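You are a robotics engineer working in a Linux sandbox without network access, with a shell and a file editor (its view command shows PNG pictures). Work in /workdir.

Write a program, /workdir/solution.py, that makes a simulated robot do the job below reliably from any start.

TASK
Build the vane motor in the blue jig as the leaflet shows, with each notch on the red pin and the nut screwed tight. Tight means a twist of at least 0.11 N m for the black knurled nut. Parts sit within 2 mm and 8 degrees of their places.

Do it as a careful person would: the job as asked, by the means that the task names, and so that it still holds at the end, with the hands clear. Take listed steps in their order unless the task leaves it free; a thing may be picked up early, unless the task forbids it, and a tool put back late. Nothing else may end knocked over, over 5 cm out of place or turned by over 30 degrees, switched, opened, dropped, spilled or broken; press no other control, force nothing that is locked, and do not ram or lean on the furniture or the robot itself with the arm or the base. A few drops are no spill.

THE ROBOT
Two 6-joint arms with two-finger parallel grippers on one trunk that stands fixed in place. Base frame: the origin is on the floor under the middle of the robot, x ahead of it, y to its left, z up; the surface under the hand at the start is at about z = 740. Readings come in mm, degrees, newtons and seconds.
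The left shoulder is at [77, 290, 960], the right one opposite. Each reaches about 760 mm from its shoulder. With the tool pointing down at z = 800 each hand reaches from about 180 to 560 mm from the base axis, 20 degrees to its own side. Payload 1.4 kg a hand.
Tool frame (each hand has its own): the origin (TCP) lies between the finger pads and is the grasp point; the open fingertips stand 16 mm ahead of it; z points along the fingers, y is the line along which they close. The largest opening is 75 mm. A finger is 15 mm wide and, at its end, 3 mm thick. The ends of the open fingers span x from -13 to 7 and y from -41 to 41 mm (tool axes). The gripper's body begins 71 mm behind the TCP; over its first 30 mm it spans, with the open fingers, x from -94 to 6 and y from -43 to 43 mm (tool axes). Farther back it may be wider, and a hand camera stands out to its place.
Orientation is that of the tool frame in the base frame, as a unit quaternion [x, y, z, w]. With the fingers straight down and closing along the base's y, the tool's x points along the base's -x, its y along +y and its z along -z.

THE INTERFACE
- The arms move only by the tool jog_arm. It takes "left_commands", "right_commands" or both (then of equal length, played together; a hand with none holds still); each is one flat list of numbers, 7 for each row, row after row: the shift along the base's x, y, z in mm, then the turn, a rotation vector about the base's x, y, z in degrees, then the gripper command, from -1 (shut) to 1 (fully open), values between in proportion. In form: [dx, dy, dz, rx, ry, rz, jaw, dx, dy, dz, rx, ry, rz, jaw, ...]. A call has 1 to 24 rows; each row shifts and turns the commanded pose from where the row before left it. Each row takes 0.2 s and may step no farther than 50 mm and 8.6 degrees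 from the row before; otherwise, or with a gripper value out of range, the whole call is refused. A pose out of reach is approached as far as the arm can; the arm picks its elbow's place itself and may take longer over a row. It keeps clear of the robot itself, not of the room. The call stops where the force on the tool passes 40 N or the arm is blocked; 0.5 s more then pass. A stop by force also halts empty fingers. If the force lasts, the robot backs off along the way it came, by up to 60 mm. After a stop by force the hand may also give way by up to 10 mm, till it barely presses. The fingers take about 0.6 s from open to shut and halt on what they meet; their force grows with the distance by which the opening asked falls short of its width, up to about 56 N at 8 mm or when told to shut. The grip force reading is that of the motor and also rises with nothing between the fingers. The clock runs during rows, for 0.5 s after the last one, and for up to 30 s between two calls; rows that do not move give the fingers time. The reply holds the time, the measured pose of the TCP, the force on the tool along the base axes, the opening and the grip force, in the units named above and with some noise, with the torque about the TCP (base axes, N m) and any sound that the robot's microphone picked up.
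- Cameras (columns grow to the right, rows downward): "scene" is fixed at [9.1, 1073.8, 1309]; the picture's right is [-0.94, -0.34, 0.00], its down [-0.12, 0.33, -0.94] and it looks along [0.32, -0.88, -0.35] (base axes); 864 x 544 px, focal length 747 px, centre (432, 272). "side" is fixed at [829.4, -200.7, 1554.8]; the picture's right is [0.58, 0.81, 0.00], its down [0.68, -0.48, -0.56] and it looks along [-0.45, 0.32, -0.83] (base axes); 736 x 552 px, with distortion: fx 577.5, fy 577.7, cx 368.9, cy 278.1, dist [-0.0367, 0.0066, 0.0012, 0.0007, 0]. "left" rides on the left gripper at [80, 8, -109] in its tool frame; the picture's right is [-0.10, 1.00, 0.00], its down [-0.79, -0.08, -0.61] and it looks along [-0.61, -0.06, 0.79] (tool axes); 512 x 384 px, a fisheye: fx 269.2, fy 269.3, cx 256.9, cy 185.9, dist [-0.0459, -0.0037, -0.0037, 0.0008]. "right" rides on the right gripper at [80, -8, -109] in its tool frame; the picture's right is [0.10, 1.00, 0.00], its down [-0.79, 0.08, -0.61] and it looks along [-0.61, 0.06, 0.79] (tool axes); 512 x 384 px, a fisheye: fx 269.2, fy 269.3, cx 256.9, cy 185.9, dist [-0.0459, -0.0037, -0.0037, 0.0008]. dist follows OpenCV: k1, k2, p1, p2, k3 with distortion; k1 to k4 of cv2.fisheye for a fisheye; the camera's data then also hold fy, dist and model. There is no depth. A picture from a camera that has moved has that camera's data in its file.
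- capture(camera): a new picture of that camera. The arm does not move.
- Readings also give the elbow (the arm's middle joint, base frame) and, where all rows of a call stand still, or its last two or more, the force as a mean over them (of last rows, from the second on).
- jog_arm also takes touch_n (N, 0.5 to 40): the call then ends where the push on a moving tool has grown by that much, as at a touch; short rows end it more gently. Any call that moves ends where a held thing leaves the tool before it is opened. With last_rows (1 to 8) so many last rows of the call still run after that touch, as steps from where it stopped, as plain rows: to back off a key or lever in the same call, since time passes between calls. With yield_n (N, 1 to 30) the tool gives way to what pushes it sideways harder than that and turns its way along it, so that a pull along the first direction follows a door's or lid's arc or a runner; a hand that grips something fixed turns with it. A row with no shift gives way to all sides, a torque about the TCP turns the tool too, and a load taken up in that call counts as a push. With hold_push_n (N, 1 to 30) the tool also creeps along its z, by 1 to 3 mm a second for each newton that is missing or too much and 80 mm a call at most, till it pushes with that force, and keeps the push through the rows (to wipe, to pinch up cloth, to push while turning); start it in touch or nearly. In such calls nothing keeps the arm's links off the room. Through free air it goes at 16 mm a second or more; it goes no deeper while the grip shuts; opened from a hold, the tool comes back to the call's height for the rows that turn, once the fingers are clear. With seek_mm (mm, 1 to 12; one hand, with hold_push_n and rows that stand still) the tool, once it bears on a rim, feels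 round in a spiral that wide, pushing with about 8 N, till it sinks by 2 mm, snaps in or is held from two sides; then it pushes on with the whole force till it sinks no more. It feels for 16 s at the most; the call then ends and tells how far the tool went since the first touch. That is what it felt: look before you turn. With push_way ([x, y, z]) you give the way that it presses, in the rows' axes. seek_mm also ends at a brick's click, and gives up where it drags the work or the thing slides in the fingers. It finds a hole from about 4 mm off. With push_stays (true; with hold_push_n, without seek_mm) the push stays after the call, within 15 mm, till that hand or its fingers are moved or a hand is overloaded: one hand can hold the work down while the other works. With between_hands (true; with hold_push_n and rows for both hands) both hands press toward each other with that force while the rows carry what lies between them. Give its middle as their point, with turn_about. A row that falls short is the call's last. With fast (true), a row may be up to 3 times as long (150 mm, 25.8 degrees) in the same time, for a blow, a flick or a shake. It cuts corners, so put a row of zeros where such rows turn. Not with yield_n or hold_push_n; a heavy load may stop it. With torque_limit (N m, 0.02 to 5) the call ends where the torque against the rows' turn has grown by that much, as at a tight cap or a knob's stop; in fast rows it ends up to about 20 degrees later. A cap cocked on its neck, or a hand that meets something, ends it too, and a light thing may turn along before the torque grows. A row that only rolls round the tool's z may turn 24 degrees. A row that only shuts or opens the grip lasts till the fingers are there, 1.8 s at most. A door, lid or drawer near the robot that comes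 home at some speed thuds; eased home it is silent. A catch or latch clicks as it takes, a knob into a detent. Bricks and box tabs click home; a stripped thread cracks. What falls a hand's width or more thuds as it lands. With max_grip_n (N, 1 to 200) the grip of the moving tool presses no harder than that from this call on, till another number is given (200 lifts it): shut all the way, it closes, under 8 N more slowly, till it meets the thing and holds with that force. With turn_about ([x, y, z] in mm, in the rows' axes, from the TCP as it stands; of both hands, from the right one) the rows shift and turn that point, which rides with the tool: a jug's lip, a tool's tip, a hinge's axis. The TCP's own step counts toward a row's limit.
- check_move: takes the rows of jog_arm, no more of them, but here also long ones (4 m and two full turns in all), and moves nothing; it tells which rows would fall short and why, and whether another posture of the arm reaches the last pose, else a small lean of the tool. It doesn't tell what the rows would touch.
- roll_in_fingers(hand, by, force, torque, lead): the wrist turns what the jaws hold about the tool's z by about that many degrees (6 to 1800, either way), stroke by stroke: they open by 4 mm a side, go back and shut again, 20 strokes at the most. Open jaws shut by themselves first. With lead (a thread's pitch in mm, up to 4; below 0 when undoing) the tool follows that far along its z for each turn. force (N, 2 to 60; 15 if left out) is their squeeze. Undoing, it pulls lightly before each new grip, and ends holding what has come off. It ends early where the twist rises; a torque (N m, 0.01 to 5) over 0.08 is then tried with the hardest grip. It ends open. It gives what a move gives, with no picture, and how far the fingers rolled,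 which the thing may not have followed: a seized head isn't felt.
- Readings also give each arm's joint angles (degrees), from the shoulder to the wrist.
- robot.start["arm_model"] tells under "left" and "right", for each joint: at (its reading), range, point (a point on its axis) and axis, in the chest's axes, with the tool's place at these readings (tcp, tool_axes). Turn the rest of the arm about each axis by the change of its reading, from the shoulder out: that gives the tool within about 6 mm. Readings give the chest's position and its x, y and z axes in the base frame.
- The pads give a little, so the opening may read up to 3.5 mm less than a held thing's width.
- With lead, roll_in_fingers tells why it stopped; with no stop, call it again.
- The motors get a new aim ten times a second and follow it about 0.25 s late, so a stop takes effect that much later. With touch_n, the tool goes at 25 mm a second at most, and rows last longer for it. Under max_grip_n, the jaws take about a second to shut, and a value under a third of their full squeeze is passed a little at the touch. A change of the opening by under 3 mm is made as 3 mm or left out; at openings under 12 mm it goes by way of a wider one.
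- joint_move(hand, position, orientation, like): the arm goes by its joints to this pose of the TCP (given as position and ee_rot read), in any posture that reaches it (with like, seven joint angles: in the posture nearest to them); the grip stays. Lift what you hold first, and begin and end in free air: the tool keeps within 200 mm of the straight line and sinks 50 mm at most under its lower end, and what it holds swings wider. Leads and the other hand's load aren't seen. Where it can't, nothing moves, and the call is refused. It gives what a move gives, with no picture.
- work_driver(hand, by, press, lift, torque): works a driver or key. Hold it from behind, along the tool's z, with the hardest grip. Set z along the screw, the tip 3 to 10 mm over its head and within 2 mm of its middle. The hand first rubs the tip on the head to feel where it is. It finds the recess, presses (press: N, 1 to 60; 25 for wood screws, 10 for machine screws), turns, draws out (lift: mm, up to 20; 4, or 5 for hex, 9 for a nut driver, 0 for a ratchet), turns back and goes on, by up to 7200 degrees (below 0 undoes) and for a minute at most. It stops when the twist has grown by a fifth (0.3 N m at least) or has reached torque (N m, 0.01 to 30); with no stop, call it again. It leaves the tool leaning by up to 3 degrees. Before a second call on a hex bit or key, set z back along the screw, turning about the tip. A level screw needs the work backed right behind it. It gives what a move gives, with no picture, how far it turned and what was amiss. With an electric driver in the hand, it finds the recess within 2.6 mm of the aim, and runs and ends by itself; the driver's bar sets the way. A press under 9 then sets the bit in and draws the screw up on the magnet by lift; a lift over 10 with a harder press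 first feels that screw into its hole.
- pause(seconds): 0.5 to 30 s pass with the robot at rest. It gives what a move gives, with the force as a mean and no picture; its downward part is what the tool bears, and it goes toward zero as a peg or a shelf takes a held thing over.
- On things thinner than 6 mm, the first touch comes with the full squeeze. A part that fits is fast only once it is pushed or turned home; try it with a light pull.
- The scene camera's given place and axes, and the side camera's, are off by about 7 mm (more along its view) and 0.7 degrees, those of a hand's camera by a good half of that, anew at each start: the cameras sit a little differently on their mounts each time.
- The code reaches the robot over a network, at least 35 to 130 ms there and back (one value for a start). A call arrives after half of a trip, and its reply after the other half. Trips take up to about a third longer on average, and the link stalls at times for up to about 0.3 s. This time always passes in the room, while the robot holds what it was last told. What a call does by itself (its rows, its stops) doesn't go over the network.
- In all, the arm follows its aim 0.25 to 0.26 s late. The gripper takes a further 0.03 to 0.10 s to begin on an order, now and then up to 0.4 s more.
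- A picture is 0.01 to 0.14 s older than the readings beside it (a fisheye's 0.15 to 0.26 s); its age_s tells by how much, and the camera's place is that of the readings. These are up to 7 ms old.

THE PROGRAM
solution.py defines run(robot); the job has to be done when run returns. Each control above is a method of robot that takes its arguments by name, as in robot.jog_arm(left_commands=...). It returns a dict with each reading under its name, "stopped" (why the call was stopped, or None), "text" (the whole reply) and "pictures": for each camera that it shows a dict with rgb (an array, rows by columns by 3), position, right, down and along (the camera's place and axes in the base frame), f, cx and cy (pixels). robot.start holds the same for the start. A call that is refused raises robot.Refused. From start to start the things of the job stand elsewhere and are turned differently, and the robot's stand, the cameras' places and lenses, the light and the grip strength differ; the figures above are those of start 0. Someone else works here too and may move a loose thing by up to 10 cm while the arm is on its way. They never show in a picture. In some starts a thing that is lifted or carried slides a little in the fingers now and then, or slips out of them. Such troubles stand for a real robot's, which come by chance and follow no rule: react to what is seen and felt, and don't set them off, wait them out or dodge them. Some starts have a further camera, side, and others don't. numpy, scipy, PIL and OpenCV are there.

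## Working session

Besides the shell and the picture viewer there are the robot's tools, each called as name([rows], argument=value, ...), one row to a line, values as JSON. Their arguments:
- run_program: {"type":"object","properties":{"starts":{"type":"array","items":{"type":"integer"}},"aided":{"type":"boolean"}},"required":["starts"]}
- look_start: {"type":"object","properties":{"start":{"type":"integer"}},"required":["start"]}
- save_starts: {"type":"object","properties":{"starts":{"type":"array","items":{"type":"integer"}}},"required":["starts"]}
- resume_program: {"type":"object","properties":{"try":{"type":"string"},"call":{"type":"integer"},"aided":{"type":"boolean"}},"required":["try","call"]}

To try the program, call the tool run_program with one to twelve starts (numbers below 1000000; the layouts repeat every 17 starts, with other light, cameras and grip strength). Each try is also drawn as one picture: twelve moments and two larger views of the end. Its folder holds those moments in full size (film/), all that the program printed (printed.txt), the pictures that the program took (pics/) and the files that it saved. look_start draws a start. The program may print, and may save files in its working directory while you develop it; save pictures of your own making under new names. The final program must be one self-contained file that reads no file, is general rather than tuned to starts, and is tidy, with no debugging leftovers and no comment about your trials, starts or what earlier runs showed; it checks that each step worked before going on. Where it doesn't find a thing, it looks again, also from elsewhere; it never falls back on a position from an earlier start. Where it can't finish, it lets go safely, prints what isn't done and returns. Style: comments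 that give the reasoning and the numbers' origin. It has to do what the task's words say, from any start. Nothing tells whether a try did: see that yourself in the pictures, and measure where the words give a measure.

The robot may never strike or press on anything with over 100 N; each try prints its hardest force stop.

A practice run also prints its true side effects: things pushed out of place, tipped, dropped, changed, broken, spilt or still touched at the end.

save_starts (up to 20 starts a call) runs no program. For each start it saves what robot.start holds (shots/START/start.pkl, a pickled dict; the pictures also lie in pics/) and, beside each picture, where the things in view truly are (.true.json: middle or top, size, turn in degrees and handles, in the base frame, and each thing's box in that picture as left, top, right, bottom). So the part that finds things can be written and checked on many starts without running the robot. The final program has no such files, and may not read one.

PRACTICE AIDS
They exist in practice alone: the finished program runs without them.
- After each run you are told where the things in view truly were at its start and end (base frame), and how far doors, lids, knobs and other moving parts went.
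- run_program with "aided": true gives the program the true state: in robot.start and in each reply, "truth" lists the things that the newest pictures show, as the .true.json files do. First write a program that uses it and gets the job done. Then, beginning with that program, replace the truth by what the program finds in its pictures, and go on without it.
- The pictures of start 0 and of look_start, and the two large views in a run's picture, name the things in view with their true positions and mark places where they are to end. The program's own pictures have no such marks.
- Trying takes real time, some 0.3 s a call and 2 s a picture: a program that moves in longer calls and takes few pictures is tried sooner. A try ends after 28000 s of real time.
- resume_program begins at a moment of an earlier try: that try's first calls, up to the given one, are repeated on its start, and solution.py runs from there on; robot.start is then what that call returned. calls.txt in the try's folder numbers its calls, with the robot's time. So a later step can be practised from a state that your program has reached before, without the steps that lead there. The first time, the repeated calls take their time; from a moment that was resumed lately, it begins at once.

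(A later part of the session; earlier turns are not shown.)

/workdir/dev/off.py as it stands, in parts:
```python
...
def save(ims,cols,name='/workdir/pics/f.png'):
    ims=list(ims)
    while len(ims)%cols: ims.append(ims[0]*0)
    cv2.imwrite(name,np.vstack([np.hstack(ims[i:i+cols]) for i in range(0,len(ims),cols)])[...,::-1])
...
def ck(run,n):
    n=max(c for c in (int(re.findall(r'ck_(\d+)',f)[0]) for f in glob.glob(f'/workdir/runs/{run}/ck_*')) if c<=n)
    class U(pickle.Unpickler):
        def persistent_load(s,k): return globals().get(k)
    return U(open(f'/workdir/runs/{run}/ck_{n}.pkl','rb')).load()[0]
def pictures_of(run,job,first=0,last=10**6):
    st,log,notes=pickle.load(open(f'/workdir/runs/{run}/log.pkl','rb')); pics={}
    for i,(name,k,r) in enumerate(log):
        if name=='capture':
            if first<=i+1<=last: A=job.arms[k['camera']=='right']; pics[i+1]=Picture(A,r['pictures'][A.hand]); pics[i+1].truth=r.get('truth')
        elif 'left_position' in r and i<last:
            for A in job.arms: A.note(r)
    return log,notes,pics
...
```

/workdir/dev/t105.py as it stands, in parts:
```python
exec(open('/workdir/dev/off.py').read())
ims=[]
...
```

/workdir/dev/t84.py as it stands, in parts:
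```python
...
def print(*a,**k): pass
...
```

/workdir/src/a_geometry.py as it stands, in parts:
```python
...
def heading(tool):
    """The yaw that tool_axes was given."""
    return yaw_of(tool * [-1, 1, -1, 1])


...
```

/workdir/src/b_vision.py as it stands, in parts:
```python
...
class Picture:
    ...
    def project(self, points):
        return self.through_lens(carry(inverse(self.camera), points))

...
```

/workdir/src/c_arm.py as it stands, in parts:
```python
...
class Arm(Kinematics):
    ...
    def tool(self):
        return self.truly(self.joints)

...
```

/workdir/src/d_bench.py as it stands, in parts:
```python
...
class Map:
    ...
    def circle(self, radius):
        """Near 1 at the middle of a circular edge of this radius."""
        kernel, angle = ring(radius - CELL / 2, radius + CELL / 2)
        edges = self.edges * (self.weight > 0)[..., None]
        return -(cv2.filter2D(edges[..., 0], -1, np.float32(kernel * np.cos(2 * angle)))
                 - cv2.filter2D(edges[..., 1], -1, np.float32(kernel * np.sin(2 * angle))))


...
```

```bash
cd /workdir && cat src/f_survey.py
```

```text
# ---------------------------------------------------------------- what lies where

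# Poses from which the left hand sees its half of the bench: x, y, z, yaw and lean.
# They keep clear of a leaflet that stands as near as 500 mm. The right hand's are mirrored.
OVERVIEWS = ((250, 180, 950, 0, 0), (370, 160, 940, -10, 5), (450, 140, 930, -15, 15), (400, 60, 930, -35, 15))
FURTHER_VIEWS = ((300, 280, 900, 40, 0), (400, 250, 900, 30, 15), (380, -20, 900, -50, 30), (300, 40, 900, -60, 0))
PARKED = (250, 330, 950, 0, 0)
LOOSE = (HOLDER, LOWER_PLATE, UPPER_PLATE, BEARING, BEARING, CYLINDER, ROTOR, NUT)


def own_pose(arm, x, y, z, yaw, lean):
    return pose((x, y * arm.side, z), tool_axes(yaw * arm.side, lean))


def best_views(thing, pictures, blockers):
    """The three pictures that show most of a thing from nearest by."""
    def merit(picture):
        points = carry(thing.frame, thing.shape.points[::10])
        shown = (picture.shows(points) & picture.in_view(points, blockers)).mean()
        return shown ** 2 / np.linalg.norm(picture.camera[:3, 3] - thing.frame[:3, 3]) ** 2
    return sorted(pictures, key=merit)[::-1][:3]


def locate(shape, guess, picture, span, yaws=(0,), blockers=()):
    """Fits a thing that stands on the bench within span of the guess, turned by about one of the yaws."""
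    def fits(guesses):
        return [Fit(shape, frame, [picture], ON_BENCH, blockers=blockers) for frame in guesses]

    step = max(1.2, np.linalg.norm(picture.camera[:3, 3] - guess[:3, 3]) / 130)
    # A notch is too small to be sought before the rim is found; the cylinder's bore is off-centre, though.
    fit = max(fits(search(shape, guess, picture, span, step, yaws[::15] if shape is CYLINDER else yaws)[:3]),
              key=lambda fit: fit.support)
    if shape.name == 'holder':  # its long edges hold a fit even where the ends have caught wrongly
        return max(fits(fit.frame @ pose((x, 0, 0)) for x in (0, -3.5, 3.5)), key=lambda fit: fit.support)
    if shape is CYLINDER and len(yaws) > 1:
        return max(fits(search(shape, fit.frame, picture, 2, 1, yaws, 400)[:5]),
                   key=lambda fit: fit.support + 0.15 * fit.support_of(NOTCH))
    if shape.on_side and shape is not PROPPED:  # where nothing tells which way round it lies, the guess stands
        def sign(fit):
            return 5 * streaks(fit.frame, picture) if shape is FALLEN else fit.support + fit.support_of(BOSS)
        for f in fits(fit.frame @ upright(0, 0, 0, yaw) for yaw in (0, 180) if span in (10, 16)): print('   ends', round(yaw_of(f.frame)), round(f.support, 2), round(sign(f), 2))  # DEBUG
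        return max(fits(fit.frame @ upright(0, 0, 0, yaw) for yaw in (0, 180)),
                   key=lambda fit: sign(fit) + 0.08 * fit.frame[:3, 0] @ guess[:3, 0])
    if shape in PLATES:
        fit.frame = to_notch(fit.frame, picture, guess)
    return fit


def all_yaws(shape):
    """The turns to try for a thing whose yaw is not known; a plate's notch is sought by itself."""
    if shape is VANE or shape.on_side:
        return range(0, 360 if shape is PROPPED else 180, 10)
    return {HOLDER: range(0, 360, 5), CYLINDER: range(0, 360, 3), ROTOR: range(0, 90, 10)}.get(shape, (0,))


class Bench:
    """Keeps the jig, the parts in it, and the loose things."""

    def __init__(self, arms):
        self.arms, self.calibration = arms, Calibration(arms)
        self.loose, self.built = [], []
        self.holder = None
        self.corners = None  # of the stretch of bench that things have been seen on
        self.edge = None     # the y at which the brown table begins

    def stack(self, jig):
        """The parts built in so far, for a pose of the jig."""
        return [Thing(part.shape, jig @ part.frame) for part in self.built]

    def things(self, but=None):
        jig = self.calibration.jig
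        return [Thing(JIG, jig), *self.stack(jig), *(t for t in self.loose if t is not but)]

    def obstacles(self, but=None):
        """Points on all things, on the brown table, and on a wall that leans as the leaflet does."""
        (near, _, _), (far, _, _) = self.corners
        wall = [[far + 15 + 0.73 * z, y, TABLE + z] for z in range(0, 260, 10) for y in range(-300, 300, 15)]
        table = [[x, self.edge + y * y, TABLE + 20] for x in np.arange(near - 60, far + 60, 5) for y in range(12)]
        return np.concatenate([carry(t.frame, t.shape.seen_from(np.array([300, 0, 3000.0]))[0])
                               for t in self.things(but)] + [wall, table])

    def park(self, arm):
        if apart(arm.tool(), own_pose(arm, *PARKED)) > 40:
            arm.travel(own_pose(arm, *PARKED))

    def call(self, arm):
        """Makes room for one arm to work."""
        self.park(self.arms[arm is self.arms[0]])

    def tour(self, arm, views):
        """Takes a picture from each of these poses."""
        self.call(arm)
        arm.set_jaw(75)
        pictures = []
        for view in views:
            try:
                arm.travel(view)
                pictures.append(arm.look())
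            except Trouble as trouble:
                print(f'A view is left out: {trouble}.')
        return pictures

    def calibrate(self, arm, views):
        """Takes pictures of the bench, and then of the jig from many sides; returns them all."""
        calibration, pictures = self.calibration, self.tour(arm, [own_pose(arm, *view) for view in views])[::-1]
        for picture in pictures:
            calibration.see_fingers(picture)
        for picture in pictures:
            if calibration.jig is None:
                calibration.jig = calibration.find_jig(picture)
        if calibration.jig is None:
            return pictures
        for picture in pictures:
            calibration.see_jig(picture)
        for view in self.views_of(arm, raised(calibration.jig, 20), 4):
            for picture in self.tour(arm, [view]):
                pictures.append(picture)
                calibration.see_jig(picture)
        return pictures

    def views_of(self, arm, target, count):
        """Poses at a safe height that show the target beside the fingertips, from far-apart sides."""
        views = []
        for yaw in range(-135, 136, 15):
            for lean in (0, 15, 30):
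                axes = tool_axes(yaw, lean)
                eye, sight = axes @ arm.mount[:3, 3], axes @ [-0.37, 0, 0.93]
                distance = (SAFE + 30 + eye[2] - target[2, 3]) / -sight[2]
                view = pose(target[:3, 3] - distance * sight - eye, axes)
                unhindered = view[0, 3] > BEAM_X and arm.hidden(view, Thing(BEARING, target)) == 0
                if unhindered and arm.joints_for(view)[1] > 6:
                    views.append((yaw, lean, view))
        chosen = views[:1]
        while len(chosen) < min(count, len(views)):
            chosen.append(max(views, key=lambda v: min(np.hypot(v[0] - c[0], 2 * (v[1] - c[1])) for c in chosen)))
        return [view for *_, view in sorted(chosen, key=lambda v: v[0])]

    def spot(self, sought, pictures, weak, lost=None):
        """The thing of this shape that the pictures show best and that is not known yet.

        A thing in plain view has a merit over 0.7, a chance likeness seldom over 0.5.
        So a weak match is only for when no more pictures are to come.
        """
        least, best = 0.15 if weak else 0.55, None
        others = [thing for thing in self.things(lost) if thing.slot is None]
        # The rotor stands on a foot of 8 mm and topples at a touch; the others have to drop for that.
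        for shape in (shape for shape in LOOKS if shape.name == sought.name and (lost or sought in (shape, ROTOR))):
            for score, place in candidates(shape, pictures, 3, others):
                merit, frame = self.judge(shape, score, place, pictures, others)
                if merit > least:
                    least, best = merit, Thing(shape, upright(*frame[:2, 3], TABLE, yaw_of(frame)))
            if least > 0.75:
                break
        return best

    @staticmethod
    def judge(shape, score, place, pictures, others):
        """The merit and the fitted pose of a place that has this score for looking like the shape."""
        views = best_views(Thing(shape, place), pictures, others)
        long = shape is HOLDER or shape.on_side  # a map shows the middle of these only roughly
        fits = [locate(shape, place, view, min(shape.radius / 2, 35) if long else 6, all_yaws(shape), others)
                for view in views[:2]]
        supports = [fit.support for fit in fits]
        merit = score + np.mean(supports) - 0.5
        if shape is BEARING:  # from afar its rings blur into one another, but nothing else has their colours
            merit = score + max(score, *supports) - 0.5
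        elif long:  # one view may fit by chance, or the wrong way round, so the same pose has to fit three
            supports = [np.mean([locate(shape, fit.frame, view, 6, (0,), others).support for view in views])
                        for fit in fits]
            merit = 3 * (max(supports) - 0.42)
            if shape is HOLDER:  # its support is over 0.9, but the leaflet's lines lend it up to 0.7
                merit = score + 3 * (max(supports) - 0.85)
        print('   ', 'fallen' * int(shape.on_side), shape.name, place[:2, 3], round(score, 2), [(round(float(f.support), 2), round(yaw_of(f.frame))) for f in fits], np.round(supports, 2) if long else '', round(merit, 2))  # DEBUG
        best = fits[np.argmax(supports)]
        return merit, best.frame if best.support > 0.6 else place

    def pocket(self, plate, pictures):
        """How much the brightness varies across the rim of a bearing pocket: over 0.25, on a plain face under 0.11."""
        others, changes = self.things(plate), [0]
        for picture in best_views(plate, pictures, others):
            frame = Fit(LOWER_PLATE, plate.frame, [picture], ON_BENCH, blockers=others).frame
            rings = [carry(frame, hoop(radius, 10)) for radius in range(11, 19)]
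            seen = np.all([picture.shows(points) & picture.in_view(points, others) for points in rings], axis=0)
            changes += list(np.ptp(np.log([picture.colours(points).mean(1) + 10 for points in rings]), axis=0)[seen])
        return np.mean(changes)

    def survey(self):
        """Calibrates both arms and finds every loose thing, if need be with a second round of pictures."""
        if self.holder: return  # DEBUG
        pictures = []
        for views in (OVERVIEWS, FURTHER_VIEWS):
            pictures += [picture for arm in self.arms for picture in self.calibrate(arm, views)]
            missing = self.take_stock(pictures, views is FURTHER_VIEWS)
            if missing is None:
                return
        raise Trouble(f'the {missing.name} is not in sight')

    def take_stock(self, pictures, last):
        """Notes where everything lies; returns the first shape that is not found."""
        print('  jig views', [self.calibration.views_of_jig(arm) for arm in self.arms])  # DEBUG
        if min(self.calibration.views_of_jig(arm) for arm in self.arms) < 3:
            return JIG
        for picture in pictures:
            picture.locate()
        self.loose, missing = [], list(LOOSE)
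        for weak in (False, last):  # a half-hidden thing may show only when its neighbours are known
            for shape in list(missing):
                if thing := self.spot(shape, pictures, weak):
                    self.loose.append(thing)
                    missing.remove(shape)
        if missing:
            return missing[0]
        plates = [thing for thing in self.loose if thing.shape in PLATES]
        print('   pockets', [round(self.pocket(plate, pictures), 2) for plate in plates])  # DEBUG
        for plate, shape in zip(sorted(plates, key=lambda plate: self.pocket(plate, pictures)), PLATES):
            plate.shape = shape
        self.corners = np.tile(self.calibration.jig[:3, 3], (2, 1))
        self.widen(self.things())
        self.edge = self.brown_table(pictures)
        self.holder = next(thing for thing in self.loose if thing.shape is HOLDER)
        self.loose += [Thing(VANE, None, slot) for slot in VANE_SLOTS]
        self.update(self.holder, self.holder.frame)
        return None

    def widen(self, things):
        points = np.concatenate([self.corners, *(carry(thing.frame, thing.shape.points) for thing in things)])
        self.corners = np.array([points.min(0), points.max(0)])

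    def brown_table(self, pictures):
        """A table 20 mm higher adjoins the bench on the left. Unless seen, it counts as touching the parts."""
        depth = (GRID[:, 0, 0] > self.corners[0, 0]) & (GRID[:, 0, 0] < self.corners[1, 0])
        brown = seen = 0
        for view in (Map(picture, 0) for picture in pictures):
            brown = brown + ((view.warm > 0.2) * view.weight)[depth].sum(0)
            seen = seen + view.weight[depth].sum(0)
        line = GRID[0, :, 1]
        return min(line[(brown > 0.7 * seen) & (line > self.corners[1, 1] - 20)], default=self.corners[1, 1])

    def update(self, thing, frame):
        """Stands a thing upright at a fitted pose, by the least turn that its symmetry allows."""
        if isinstance(thing.shape, Fallen) and tilt_of(frame) > 22:
            spin = upright(0, 0, 0, np.degrees(np.arctan2(frame[2, 1], frame[2, 0])))  # a swing leaves x on top
            thing.shape, frame = thing.shape.better, frame @ spin @ thing.shape.righted
        period = 360 if thing is self.holder else PARTS[thing.shape].period
        turn = wrapped(yaw_of(frame) - yaw_of(thing.frame), period) if period else 0
        thing.frame = upright(*frame[:3, 3], yaw_of(thing.frame) + turn)
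        for vane in self.loose:
            if vane.slot is not None:
                vane.frame = self.holder.frame @ upright(vane.slot, 0, 4, 90)

    def check(self, thing, picture, span, turned=False):
        """Fits a thing again near its known place, and tells whether it is there."""
        may_lean = thing.strayed and thing.shape.standing in PLATES and not thing.shape.on_side
        if may_lean:
            self.check_plate(thing, picture)
        if thing is self.holder or thing.slot is not None:
            # The holder's long edges fix a vane far better than its own short ones do.
            vanes = [vane for vane in self.loose if vane.slot is not None]
            shape = Shape('holder', *HOLDER.prisms, *(Prism((4, 10), 4, 27, (vane.slot, 0)) for vane in vanes))
            others = [other for other in self.things(self.holder) if other not in vanes]
            thing, fit = self.holder, locate(shape, self.holder.frame, picture, span,
                                             (-6, -3, 0, 3, 6) if turned else (0,), others)
        else:
            shape = NUT if turned and thing.shape is UPTURNED[NUT] else thing.shape  # the boss shows only near by
            fit = locate(shape, thing.frame, picture, span, all_yaws(shape) if turned else (0,), self.things(thing))
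        print('   check', thing.shape.name, fit.count, round(fit.support, 2), report(gap(thing.frame, fit.frame)), 'z', round(fit.frame[2, 3], 1), 'notch', round(fit.support_of(NOTCH), 2))  # DEBUG
        there = fit.support > 0.55 and fit.count > max(20, thing.shape.radius)  # a glimpse does not fix a large thing
        if turned and thing.shape is CYLINDER:  # a faint notch is believed only where it was seen before
            as_before = abs(yaw_of(inverse(thing.frame) @ fit.frame)) < 10
            there &= fit.support > 0.65 and (fit.support_of(NOTCH) > 0.2 or as_before)
        if there and may_lean and tilt_of(fit.frame) > 4:
            thing.frame = fit.frame
        elif there:
            self.update(thing, fit.frame)
        return there

    def check_plate(self, plate, picture):
        """Finds which face of a plate is up, and whether one side of it rests on a neighbour."""
        others = self.things(plate)
        fit = locate(LOWER_PLATE, plate.frame, picture, 16, blockers=others)
        top = fit.frame @ pose(10 * UP)
        sight = picture.camera[:3, 3] - top[:3, 3]  # along this a guess can rise and still match the picture
        guesses = [moved(top, tilt * np.r_[29 * sight / sight[2], axis]) @ pose(-10 * UP)
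                   for tilt in (0.15, 0.33) for axis in hoop(1, 0, range(0, 360, 60))]
        leaning = best_fit(LOWER_PLATE, guesses, picture, spread([4, 4, 2.5], 5), blockers=others)
        print('   plate', round(fit.support, 2), round(tilt_of(fit.frame), 1), 'leaning', round(leaning.support, 2), round(tilt_of(leaning.frame), 1), leaning.frame[:3, 3].round(1))  # DEBUG
        fit = leaning if leaning.support > fit.support + 0.1 else fit
        if fit.support > 0.55:
            plate.frame, standing = fit.frame, plate.shape.standing
            print('   pocket', round(self.pocket(plate, [picture]), 2))  # DEBUG
            right = (self.pocket(plate, [picture]) > 0.17) == (standing is UPPER_PLATE)
            plate.shape = standing if right else UPTURNED[standing]

    def check_nut(self, nut, picture):
        """Finds which face is up. In a close look a boss on top gains 0.45 to 0.85 of support, chance under 0.2."""
        others = self.things(nut)
        plain, boss = (locate(shape, nut.frame, picture, 10, blockers=others) for shape in (NUT, UPTURNED[NUT]))
        print('   boss', round(plain.support, 2), round(boss.support, 2), round(boss.support_of(BOSS), 2))  # DEBUG
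        nut.shape = UPTURNED[NUT] if boss.support + boss.support_of(BOSS) - plain.support > 0.33 else NUT

    def check_round(self, thing, picture):
        """Like check, from higher up; the neighbours are fitted too, so that the fingers can avoid them."""
        for other in self.loose:
            near = apart(other.frame, thing.frame) < 70 + other.shape.radius
            if near and other is not thing and other.slot is None and (other is not self.holder or thing.slot is None):
                self.check(other, picture, 14)
        return self.check(thing, picture, 16, True)

    def seek(self, thing):
        """Looks for a thing that has been moved: first round its last place, then all over the bench."""
        thing = thing if thing.slot is None else self.holder
        arms = sorted(self.arms, key=lambda arm: -arm.side * thing.frame[1, 3])
        pictures = []
        for views, arm in itertools.product((None, OVERVIEWS, FURTHER_VIEWS), arms):
            poses = [own_pose(arm, *view) for view in views] if views else self.views_of(arm, thing.frame, 3)
            pictures += self.tour(arm, poses)
            found = pictures and self.spot(thing.shape, pictures, views is FURTHER_VIEWS and arm is arms[1], thing)
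            if found:
                thing.shape, thing.strayed = found.shape, True
                self.update(thing, found.frame)
                self.edge = max(self.edge, carry(thing.frame, thing.shape.points)[:, 1].max())
                return self.widen([thing])
        raise Trouble(f'the {thing.shape.name} is not in sight')

    def stops(self, thing):
        """Free places on the bench, well apart, where a thing can be set down for a while."""
        places = GRID[::8, ::8].reshape(-1, 3)
        places = places[((places > self.corners[0] + 10) & (places < self.corners[1] - 10))[:, :2].all(1)]
        places = places[(places[:, 0] > BEAM_X + 65) & (places[:, 1] < self.edge - thing.shape.radius - 20)]
        for other in self.things(thing):
            places = places[~other.shape.covers(carry(inverse(other.frame), places), min(thing.shape.radius + 20, 49))]
        # Both arms reach best about 350 mm ahead of the robot, midway between them.
        chosen = []
        for place in sorted(places, key=lambda place: np.hypot(place[0] - 350, place[1] / 2)):
            if len(chosen) < 8 and all(np.linalg.norm(place - other) > 60 for other in chosen):
                chosen.append(place)
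        return [upright(*place[:2], TABLE, yaw) for place in chosen
                for yaw in ((0, 45, 90, 135) if thing.shape is VANE or isinstance(thing.shape, Fallen) else (0,))]
```

```bash
cd /workdir && cat src/e_plan.py; cat dev/off.py
```

```text
# ---------------------------------------------------------------- planning the grips

class Part:
    """How a shape is held.

    width: across the fingers. tips: how far the fingertips stay over its foot. top: where the
    gripped wall ends. period: the turn after which it is the same again (0 if it is round).
    weight: in N, from its size and its metal. yaw: of the first grip.
    """

    def __init__(self, width, tips, top, period, weight, yaw=0):
        self.width, self.tips, self.top, self.period, self.weight, self.yaw = width, tips, top, period, weight, yaw
        self.wide, self.ajar = min(75, width + max(14, tips / 1.5)), width + 8  # the openings to take it and to let go
        self.span = self.wide if yaw else 75

    def needs_feeling(self, thing):
        """Whether the thing stands on the bare bench, too small for its size in a picture to tell its distance."""
        return max(self.width, self.top) < 30 and thing.slot is None and thing.frame[2, 3] < TABLE + 10


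PARTS = {
    BEARING: Part(28, 3.5, 8, 0, 0.3),
    CYLINDER: Part(58, 12, 24, 360, 2),
    VANE: Part(4, 17, 23, 180, 0),
    FLAT: Part(10, 0, 4, 180, 0),
    ROTOR: Part(39.4, 35, 49.5, 90, 2.2),
    FALLEN: Part(39.4, 11, 39.4, 360, 2.2),
    PROPPED: Part(39.4, 14, 46, 360, 2.2),
    NUT: Part(26.8, 7, 16, 0, 0.4),
    LYING: Part(26.8, 6, 26.8, 360, 0.4),
    UPTURNED[NUT]: Part(26.8, 2.5, 10, 0, 0.4),
    **{plate: Part(58, 3, 10, 360, 2) for plate in PLATES},
    **{ON_RIM[plate]: Part(58, 22, 58, 360, 2) for plate in PLATES},
    **{UPTURNED[plate]: Part(58, 3, 10, 0, 2) for plate in PLATES},
}
# Where the hand has no room across a fallen rotor, it fetches it by the body's end faces, over the shaft.
ENDWISE = Part(23.3, 30, 39.4, 360, 2.2, 90)
LEANS = (-24, -16, -8, 0, 8, 16, 24, 30, 36)  # beyond these the camera comes down among the parts
FALLEN_LEANS = (-36, -33, -30, -20, 0, 12, 24, 36)  # a swing that rights a thing has to begin far back
FLAT_LEANS = (*LEANS, 48)  # for so low a thing only the opposite swing has room, from 48 to -38
YAW_STEP = 6


class Seat:
    """Where a thing is to go, with some heights over that place.

    clear: its foot passes over all that is near. gate: it meets the first close fit.
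    loose: it may be let go. aim: the hand makes for this; 4 mm too deep press it down with 2 N.
    play: how far it can be off at the gate, along its x and y.
    """

    def __init__(self, frame, clear=0.0, gate=0.0, loose=1.5, aim=-4.0, play=(0.6, 0.6)):
        self.frame, self.clear, self.gate, self.loose, self.aim, self.play = frame, clear, gate, loose, aim, play

    def at(self, frame):
        return Seat(frame, self.clear, self.gate, self.loose, self.aim, self.play)


class Way:
    """One move of a thing: one of its grips, and the seat, turned the way that the thing arrives."""

    def __init__(self, thing, grips, grip, seat, cost=0.0, taking=0.0):
        self.thing, self.grips, self.grip, self.seat = thing, grips, grip, seat
        self.cost, self.taking = cost, taking  # of the whole move, and of taking the thing
        self.arm, self.lean, _ = grips.kinds[grip[0]]
        self.hold = grips.holds[grip]  # the tool in the thing's frame


class Grips:
    """All the ways to hold one shape: a row for each arm and lean, a column for each yaw."""

    def __init__(self, arms, shape, part=None):
        self.shape, self.part, self.fallen = shape, part or PARTS[shape], isinstance(shape, Fallen)
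        self.step = 180 if shape is VANE or shape.on_side else YAW_STEP
        # A round thing touches each finger along one upright line. A leaning finger reaches
        # lowest with its front corner, so that line is brought nearer to it. A flat vane can
        # be held by either corner, which keeps the fingers away from the rotor's shaft, and
        # so can the rotor's flat faces, which keeps them away from the robot's beam.
        flat = (3, -3, 6, -5) if shape is VANE else (1, 8, -7) if part is ENDWISE else ()
        # A lying vane is nipped near the end that is to go up, or the hand would meet the bench.
        leans, slope = (FLAT_LEANS, -1 / 9) if shape is FLAT else (FALLEN_LEANS if self.fallen else LEANS, 1 / 12)
        self.kinds = [(arm, lean, across) for arm in arms for lean in leans for across in flat or (1 + slope * lean,)]
        self.holds = np.array([[self.hold(yaw, lean, across) for yaw in range(self.part.yaw, 360, self.step)]
                               for _, lean, across in self.kinds])

    def hold(self, yaw, lean, across):
        """across: where the thing's axis crosses the fingertips' edge, along the tool's x."""
        axes = tool_axes(yaw, lean)
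        x, y, z = axes @ [across, 0, 16]
        return pose([-x, -y, self.part.tips - (z if self.shape is VANE else (TIPS @ axes[2]).min())], axes)

    def costs(self, frame, rises, opening, obstacles):
        """How awkward each grip is with the thing there and at these heights over it; inf if it can't be."""
        foot = raised(frame, rises[0])
        far = np.linalg.norm(obstacles[:, :2] - foot[:2, 3], axis=1)
        above = obstacles[:, 2] - foot[2, 3] - self.part.tips + 6 * (self.shape is VANE)
        # Near the tips the fingers are slim; the hand spreads out only higher up.
        near = (above > 0.1) & (far < np.minimum(opening / 2 + 35 + 3 * above, 200))
        near = np.r_[obstacles[far < 200 if self.fallen else near], [[0, 0, 0]]]
        table = []
        for (arm, lean, across), holds in zip(self.kinds, self.holds):
            joints, room = arm.joints_for(np.array([raised(frame, rise) @ holds for rise in rises]), self.part.span)
            elbow = np.degrees(joints[..., ELBOW])  # the straighter, the more the arm creeps and jumps
            cost = (ramp(elbow, 55, 35) + 2 * ramp(elbow, 35, 20) + ramp(room, 10, 3)).max(0)
            cost += abs(lean - 1) / 20 + 1.5 * ramp(lean, -8, -24) + 0.4 * (abs(across) > 4)
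            cost += 6 * sum((np.abs(joints - aim).max(-1) < 0.25).any(0) for aim in arm.refused)
            for rise in (0, SAFE - frame[2, 3]):
                cost += 6 * arm.hidden(raised(frame, rise) @ holds, Thing(self.shape, frame))
            cost[room.min(0) < 3] = np.inf
            cost[(foot @ holds @ hand_corners(opening)[:, 4:])[:, 2].min(1) < TABLE + 6] = np.inf  # all but the tips
            for k in np.flatnonzero(np.isfinite(cost)):
                points = carry(inverse(foot @ holds[k]), near)
                clear = min(Fingers(width).clearance(points) for width in (opening, self.part.width))
                x, y, z = points.T
                in_sight = (x > 30) & (np.abs(y) < 20) & (16 - z > 1.56 * (x - 15))  # between camera and tips
                cost[k] += 3 * ramp(clear, 6, 1.5) + 4 * ramp(in_sight.sum(), 20, 80) if clear > 1.5 else np.inf
            table.append(cost)
        return np.array(table)

    def taking(self, thing, obstacles):
        """The costs of taking the thing; the fingers should not come down where they have failed before."""
        frame, local = thing.frame, carry(inverse(thing.frame), obstacles)
        covered = (self.shape.covers(local, -1) & (local[:, 2] > self.shape.high[2] + 3)).any()
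        low = frame[2, 3] < TABLE + 10
        lowest = -self.part.tips * self.part.needs_feeling(thing)  # the fingers feel for the bench beside it
        again = sum(np.abs(wrapped(heading(frame @ self.holds) - yaw, 180)) < 30 for yaw in thing.balked)
        return self.costs(frame, (lowest, 20), self.part.wide, obstacles) + 10 * covered * low + 4 * again

    def putting(self, seat, obstacles):
        costs = self.costs(seat.frame, (max(1.5, seat.loose - 2.5), seat.clear + 6), self.part.ajar, obstacles)
        if self.shape in UPTURNED.values():  # the fingers stay level, and the second swing begins with the same grip
            costs[:, 1:] = np.inf
            if costs.min() < np.inf:
                costs += self.taking(Thing(self.shape, seat.frame @ inverse(self.shape.swung)), obstacles)
        return costs

    def longest_turn(self, frame, rises, opening, obstacles):
        """The grip from which the hand can turn farthest clockwise round the thing, and how far."""
        easy = self.costs(frame, rises, opening, obstacles) < 2.5
        easy &= np.array([lean >= 0 for _, lean, _ in self.kinds])[:, None]
        runs = np.array([[np.argmin(np.roll(row[::-1], k + 1)) for k in range(len(row))] for row in easy])
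        return np.unravel_index(runs.argmax(), runs.shape), (runs.max() - 1) * self.step

    def turns(self):
        """The shifts of the columns that leave the thing as it is."""
        return range(0, 360 // self.step, max(1, self.part.period // self.step))

    def best_way(self, thing, seat, taking, putting, turns):
        """The cheapest way by two tables of costs, with the seat turned by one of the given shifts."""
        total = np.array([taking + np.roll(putting, -turn, 1) for turn in turns])
        turn, kind, yaw = np.unravel_index(total.argmin(), total.shape)
        seat = seat.at(seat.frame @ upright(0, 0, 0, turns[turn] * self.step))
        return Way(thing, self, (kind, yaw), seat, total.min(), taking[kind, yaw])

    def onward(self, stopping, putting):
        """For each turn of a thing at a stop, the cost of the cheapest way on from there."""
        putting = np.min([np.roll(putting, -turn, 1) for turn in self.turns()], axis=0)
        return [(np.roll(stopping, -turn, 1) + putting).min() for turn in range(360 // self.step)]

    def by_way_of(self, thing, stop, taking, stopping, onward):
        """The first leg of the cheapest way that sets the thing down at a stop and takes it anew.

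        The second move counts as much as a cost of 3.
        """
        ways = [self.best_way(thing, stop, taking, stopping, [turn]) for turn in range(len(onward))]
        for way, cost in zip(ways, onward):
            way.cost += cost + 3
        return min(ways, key=lambda way: way.cost)


import pickle,time,sys,glob,re
for f in sorted(glob.glob('/workdir/src/*.py')): exec(compile(open(f).read(),f,'exec'))
np.set_printoptions(precision=2,suppress=True,linewidth=200)
for _k,_v in (('UP_NUT',UPTURNED[NUT]),('UP_LOW',UPTURNED[LOWER_PLATE]),('UP_UPP',UPTURNED[UPPER_PLATE]),('RIM_LOW',ON_RIM[LOWER_PLATE]),('RIM_UPP',ON_RIM[UPPER_PLATE])): globals()[_k]=_v
Thing.strayed=False; Kinematics.span=75; Kinematics.refused=[]
def load(run):
    st,log,notes=pickle.load(open(f'/workdir/runs/{run}/log.pkl','rb'))
    class R: start=st
    arms=[Arm(R,h) for h in('left','right')]; pics=[]
    for i,(name,k,r) in enumerate(log):
        if name=='capture':
            A=arms[k['camera']=='right']; p=Picture(A,r['pictures'][A.hand]); p.call=i+1; pics.append(p)
        elif 'left_position' in r:
            for A in arms: A.note(r)
    return st,log,notes,arms,pics
def draw(p,items,centre=None,half=90,scale=4,gamma=.7):
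    if centre is None: x0,y0,x1,y1=0,0,512,280
    else:
        u=p.project(np.array(centre,float)[None])[0]; x0=int(np.clip(u[0]-half,0,512-2*half)); y0=int(np.clip(u[1]-half,0,384-2*half)); x1,y1=x0+2*half,y0+2*half
    im=cv2.resize(((p.rgb[y0:y1,x0:x1]/255)**gamma*255).astype(np.uint8),None,fx=scale,fy=scale,interpolation=cv2.INTER_CUBIC)
    for k,(sh,fr,*bl) in enumerate(items):
        P=usable_edges(sh,fr,p,bl[0] if bl else ())[0]
        for u in p.project(carry(fr,P))[::2]: cv2.circle(im,tuple(int(v) for v in np.round((u-[x0,y0]+.5)*scale-.5)),1,[(255,0,255),(0,255,0),(255,255,0)][k%3],-1)
    return im
def save(ims,cols,name='/workdir/pics/f.png'):
    ims=list(ims)
    while len(ims)%cols: ims.append(ims[0]*0)
    cv2.imwrite(name,np.vstack([np.hstack(ims[i:i+cols]) for i in range(0,len(ims),cols)])[...,::-1])
import io
def ck(run,n):
    n=max(c for c in (int(re.findall(r'ck_(\d+)',f)[0]) for f in glob.glob(f'/workdir/runs/{run}/ck_*')) if c<=n)
    class U(pickle.Unpickler):
        def persistent_load(s,k): return globals().get(k)
    return U(open(f'/workdir/runs/{run}/ck_{n}.pkl','rb')).load()[0]
def pictures_of(run,job,first=0,last=10**6):
    st,log,notes=pickle.load(open(f'/workdir/runs/{run}/log.pkl','rb')); pics={}
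    for i,(name,k,r) in enumerate(log):
        if name=='capture':
            if first<=i+1<=last: A=job.arms[k['camera']=='right']; pics[i+1]=Picture(A,r['pictures'][A.hand]); pics[i+1].truth=r.get('truth')
        elif 'left_position' in r and i<last:
            for A in job.arms: A.note(r)
    return log,notes,pics
def scatter(x,y,title,xr,yr,c=None,size=(400,330)):
    im=np.full((size[1],size[0],3),255,np.uint8); P=lambda a,b:(int((a-xr[0])/(xr[1]-xr[0])*size[0]),int((yr[1]-b)/(yr[1]-yr[0])*size[1]))
    for v in np.arange(np.ceil(xr[0]),xr[1]): cv2.line(im,P(v,yr[0]),P(v,yr[1]),(220,)*3 if v else (120,)*3)
    for v in np.arange(np.ceil(yr[0]*2)/2,yr[1],.5): cv2.line(im,P(xr[0],v),P(xr[1],v),(220,)*3 if v else (120,)*3)
    for i,(a,b) in enumerate(zip(x,y)):
        t=0.5 if c is None else float(np.clip(c[i],0,1)); cv2.circle(im,P(a,b),2,(int(255*t),int(160*(1-abs(2*t-1))),int(255*(1-t))),-1)
    cv2.putText(im,title,(4,14),0,.5,(0,0,0),1); cv2.rectangle(im,(0,0),(size[0]-1,size[1]-1),(0,0,0)); return im
SURVEYS={s:glob.glob(f'/workdir/runs/01[56]_start{102+s}')[0].split('/')[-1] for s in range(17)}
def things_of(truths):
    T={}
    for tr in truths:
        for t in (tr or []): T[(t['name'],round(t['centre'][0]/6),round(t['centre'][1]/6))]=t
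    out=[]
    for (n,*_),t in T.items():
        c=t['centre']
        sh={'ball bearing':BEARING,'black knurled nut':NUT,'bronze end plate':LOWER_PLATE if t.get('tilt',0)>90 else UPPER_PLATE,'dark motor cylinder':CYLINDER,'slotted rotor':ROTOR,'fibre vane':VANE,'nylon parts holder':HOLDER}.get(n)
        if sh and not any(o.shape is sh and np.hypot(*(o.frame[:2,3]-c[:2]))<5 for o in out): out.append(Thing(sh,upright(c[0],c[1],744 if sh is VANE else 740,t['yaw']+(-90 if sh is HOLDER else 180))@pose((-29*(sh is HOLDER),0,0))))
    return out
def surveyed(s):
    run=SURVEYS[s]; st,log,notes=pickle.load(open(f'/workdir/runs/{run}/log.pkl','rb')); job=ck(run,len(log)); b=job.bench
    b.holder=b.loose[0]; P=np.concatenate([carry(t.frame,t.shape.points) for t in b.things()]); b.corners=np.array([P.min(0),P.max(0)])
    for t in b.loose:
        if not hasattr(t,'slot'): t.slot=None
        t.balked=[]
    for a in job.arms: a.bend=29
    b.edge=b.calibration.jig[1,3]+178; job.spanner=None; job.failures=0
    return job
class _L:
    log=[]; notes=[]; base=0
LOG=_L
def drawfit(p,shape,frame,box=(0,0,512,280),scale=3,blockers=(),gamma=.8):
    x0,y0,x1,y1=box
    im=cv2.resize(((p.rgb[y0:y1,x0:x1]/255)**gamma*255).astype(np.uint8),None,fx=scale,fy=scale,interpolation=cv2.INTER_CUBIC)
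    P,T,S=usable_edges(shape,frame,p,blockers); px,n,_=p.across(carry(frame,P),T@frame[:3,:3].T); off,st=p.nearest_edges(px,n,3)
    c=lambda u:tuple(int(v) for v in np.round((u-[x0,y0]+.5)*scale-.5))
    for u,nn,o,s in zip(px,n,off,st):
        if s>0: cv2.line(im,c(u),c(u+nn*o*3),(0,0,255),1)
        cv2.circle(im,c(u),1,(0,200,0) if s>0 and abs(o)<.8 else (255,0,255),-1)
    return im
```

```bash
cd /workdir && cat > dev/t107.py <<'EOF'
exec(open('/workdir/dev/off.py').read())
run='053_start315'
job=ck(run,253)
log,notes,pics=pictures_of(run,job,243,282)
print(sorted(pics))
ims=[]
for c in (245,249,253,255,258,260):
    if c in pics:
        p=pics[c]; im=p.rgb.copy()
        u=p.project(np.array([[172,-63,748.]]))[0]
        cv2.circle(im,(int(u[0]),int(u[1])),25,(255,0,255),1); cv2.putText(im,str(c),(5,15),0,.5,(255,255,0),1)
        print(c,p.tool[:3,3].round(),round(heading(p.tool)),p.camera[:3,3].round(),u, [(t['name'],t['centre']) for t in (p.truth or []) if 'bear' in t['name']])
        ims.append(im)
save(ims,3)
EOF
python3 dev/t107.py
```

```text
[243, 245, 249, 251, 253, 255, 258, 260, 262, 264, 267, 269, 271, 273, 276, 278, 280]
245 [202. -10. 777.] -36 [171.  24. 903.] [164.53 180.59] [('ball bearing', [350.0, 100.0, 765.0]), ('ball bearing', [177.0, -67.0, 744.0])]
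249 [205. -66. 868.] 105 [ 237. -163.  953.] [291.77  82.67] [('ball bearing', [350.0, 100.0, 765.0]), ('ball bearing', [177.0, -67.0, 744.0])]
253 [270. -92. 870.] 135 [ 360. -173.  925.] [301.63 110.06] [('ball bearing', [350.0, 100.0, 765.0]), ('ball bearing', [177.0, -67.0, 744.0])]
255 [177. -63. 858.] 0 [132. -69. 983.] [251.68 130.91] [('ball bearing', [350.0, 100.0, 765.0]), ('ball bearing', [177.0, -67.0, 744.0])]
258 [ 222. -162.  871.] 120 [ 286. -264.  926.] [248.19 115.68] [('ball bearing', [350.0, 100.0, 765.0]), ('ball bearing', [177.0, -67.0, 744.0])]
260 [ 205. -106.  870.] 134 [ 281. -175.  953.] [246.45 114.02] [('ball bearing', [350.0, 100.0, 765.0]), ('ball bearing', [177.0, -67.0, 744.0])][ WARN:0@1.588] global loadsave.cpp:1063 imwrite_ Unsupported depth image for selected encoder is fallbacked to CV_8U.
```

View /workdir/pics/f.png

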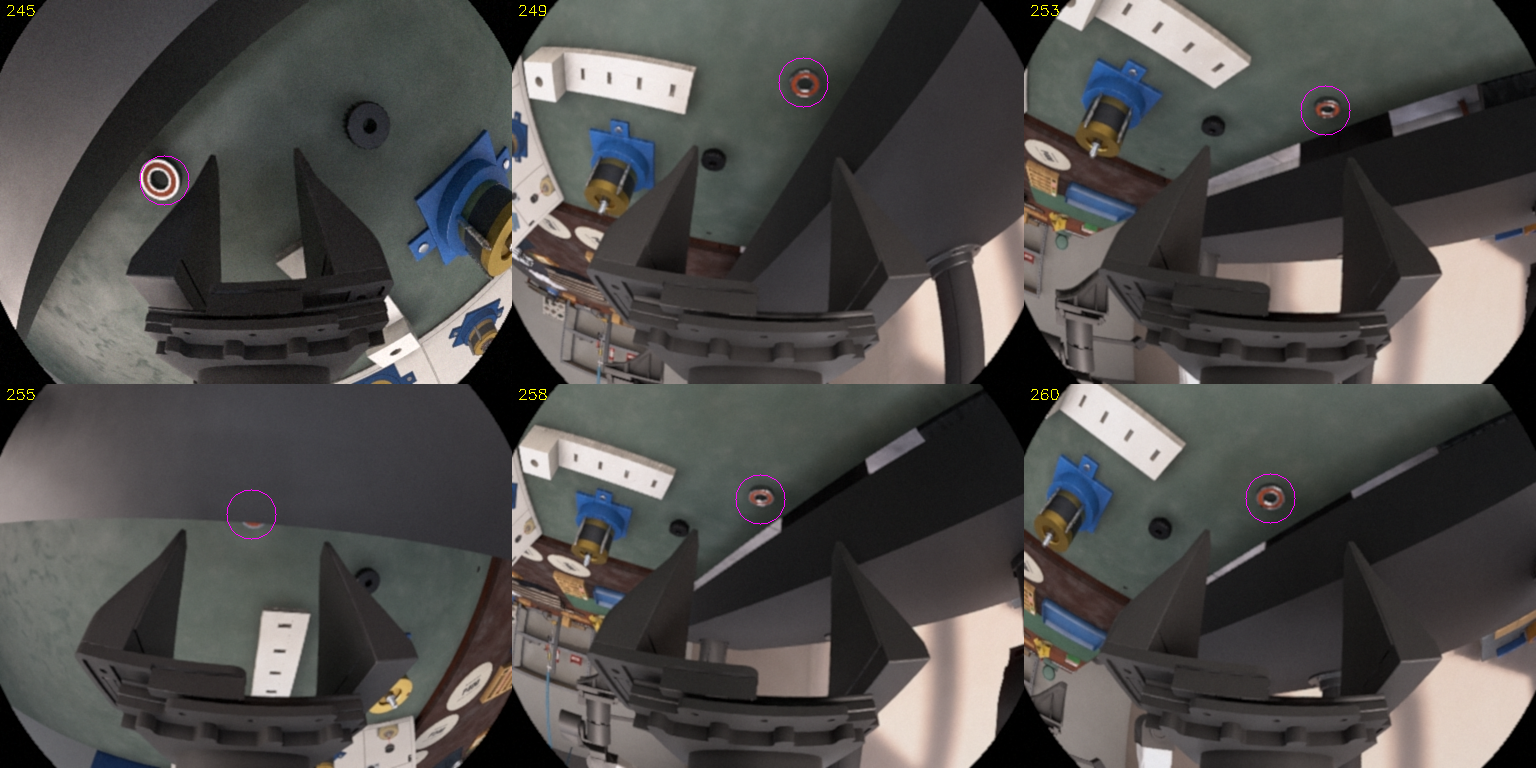

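```bash
cd /workdir
cat build.py; ls dev/x*.py | tail -5; cat $(ls -t dev/x*.py | head -1); cat dev/t104.py; cat dev/t103.py
```

```text
"""build.py [final | RUN CALL] [extra=file]: joins src/*.py into solution.py"""
import sys,glob,base64,zlib,re
args=[a for a in sys.argv[1:] if '=' not in a]; extra=[a.split('=')[1] for a in sys.argv[1:] if a.startswith('extra=')]
s=''.join(open(f).read() for f in sorted(glob.glob('src/*.py')))
if args==['final']:
    s=''.join(l for l in s.splitlines(True) if not l.rstrip().endswith('# DEBUG')).replace(' if not RESUME else resumed(robot)','')
    s=re.sub(r'\n{4,}','\n\n\n',s)
else:
    s=s.replace('print(','_say(').replace("_say(f'Not done","_tell(f'Not done")
    s+='\nRESUME=%r\n'%((int(args[1]),base64.b64encode(zlib.compress(open(f'runs/{args[0]}/ck_{args[1]}.pkl','rb').read()))) if args else None,)
    s+="_F=[]\ndef _say(*a,**k):\n    if not _F: _F.append(open('trace.txt','w'))\n    print(*a,file=_F[0],flush=True,**k)\ndef _tell(*a): _say(*a); print(*a)\n"
    s+=''.join(open(f).read().replace('print(','_say(') for f in extra)+open('dev/wrap.py').read()
open('solution.py','w').write(s); compile(s,'solution.py','exec')
dev/x5.py
dev/x6.py
dev/x7.py
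dev/x8.py
dev/x9.py
def patch(job):
    b=job.bench
    v=[t for t in b.loose if t.shape is VANE and t.slot is None][0]
    v.frame=upright(480,20,TABLE,0)
    b.loose.remove(v); b.loose.insert(0,v)
    b.corners[0,0]=300
    b.seek(v)
"""what goes with a kick at release"""
import pickle,numpy as np,re,collections
np.set_printoptions(precision=2,suppress=True,linewidth=200)
D=pickle.load(open('/tmp/held_vanes.pkl','rb')); R=[]
for d in D:
    if d['final'] is None: continue
    T=open('runs/'+d['run']+'/trace.txt').read(); b=T.split('== vane call %d '%d['call'])[1].split('\n== ')[0]
    L=re.findall(r'  (peck|lower|true) \[([^\]]*)\]',b); m=np.array(L[-1][1].split(),float); how=[k for k,_ in L if k!='true'][-1]
    if sum(k=='true' for k,_ in L)>1: how='true'
    i,bb,t,cam,tilt=d['seq'][-1]; u=d['final']/np.linalg.norm(d['final']); az=round(np.degrees(np.arctan2(u[1],u[0]))/90)*90%360
    R.append(dict(new=d['run']>'052',az=az,ch=np.linalg.norm(d['final'])-t[:2]@u,true=t[:2]@u,bel=bb[:2]@u,side=abs(m[1]),roll=abs(m[3]),pitch=abs(m[4]),yaw=abs(m[5]),rise=t[2]-45.5,how=how,across=d['across'],lean=d['lean'],hand=d['hand']))
def show(name,key,rows=R):
    G=collections.defaultdict(list)
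    for r in rows: G[key(r)].append(r['ch'])
    print(name,' | '.join('%s n%d %.2f k%d'%(k,len(v),np.mean(v),(np.array(v)>1.5).sum()) for k,v in sorted(G.items())))
free=[r for r in R if r['az']!=90 and r['true']<15.6]
print(len(R),len(free))
show('az',lambda r:r['az'],free); show('new',lambda r:r['new'],free); show('how',lambda r:r['how'],free); show('across',lambda r:r['across'],free); show('lean',lambda r:r['lean'],free)
show('true',lambda r:round(r['true']),[r for r in R if r['az']!=90]); show('bel',lambda r:int(np.clip(r['bel']*2,27,32))/2,free)
show('side',lambda r:min(int(r['side']/.4),3),free); show('roll',lambda r:min(int(r['roll']/.4),3),free); show('pitch',lambda r:min(int(r['pitch']/.4),3),free); show('yaw',lambda r:min(int(r['yaw']/.4),3),free)
show('rise',lambda r:int(np.clip(r['rise'],13,20)/2)*2,free); show('hand',lambda r:r['hand'],free)
"""each vane's true radius after release, before the nut is turned, and at the end"""
import re,glob,sys,numpy as np,pickle,collections
C=[collections.Counter() for _ in range(3)]
for run in sorted(r for a in sys.argv[1:] for r in glob.glob('runs/'+a+'*')):
    try: T=open(run+'/trace.txt').read(); s,log,notes=pickle.load(open(run+'/log.pkl','rb'))
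    except: continue
    m=re.search(r'== spanner call (\d+)',T); u=re.search(r'== upper plate call (\d+)',T)
    if not m: continue
    axis=None; hist=collections.defaultdict(list)
    for i,(n,k,r) in enumerate(log):
        for t in r.get('truth') or []:
            if 'rotor' in t['name'] and t['centre'][2]==786: axis=np.array(t['centre'][:2])
            if 'vane' in t['name'] and t['centre'][2] in (785,786) and axis is not None and t['tilt']<5:
                d=np.array(t['centre'][:2])-axis
                if np.hypot(*d)<22: hist[round(np.degrees(np.arctan2(d[1],d[0]))/90)%4].append((i,np.hypot(*d)))
    out=[]
    for k in sorted(hist):
        h=hist[k]; v=[h[0][1],[r for i,r in h if i<=int(m[1])][-1],h[-1][1]]
        for c,x in zip(C,v): c[round(x)]+=1
        out.append('%d: %.0f %.0f %.0f'%(k*90,*v))
    print(run[5:],' | '.join(out))
    del log
for c in C: print(sorted(c.items()))
```

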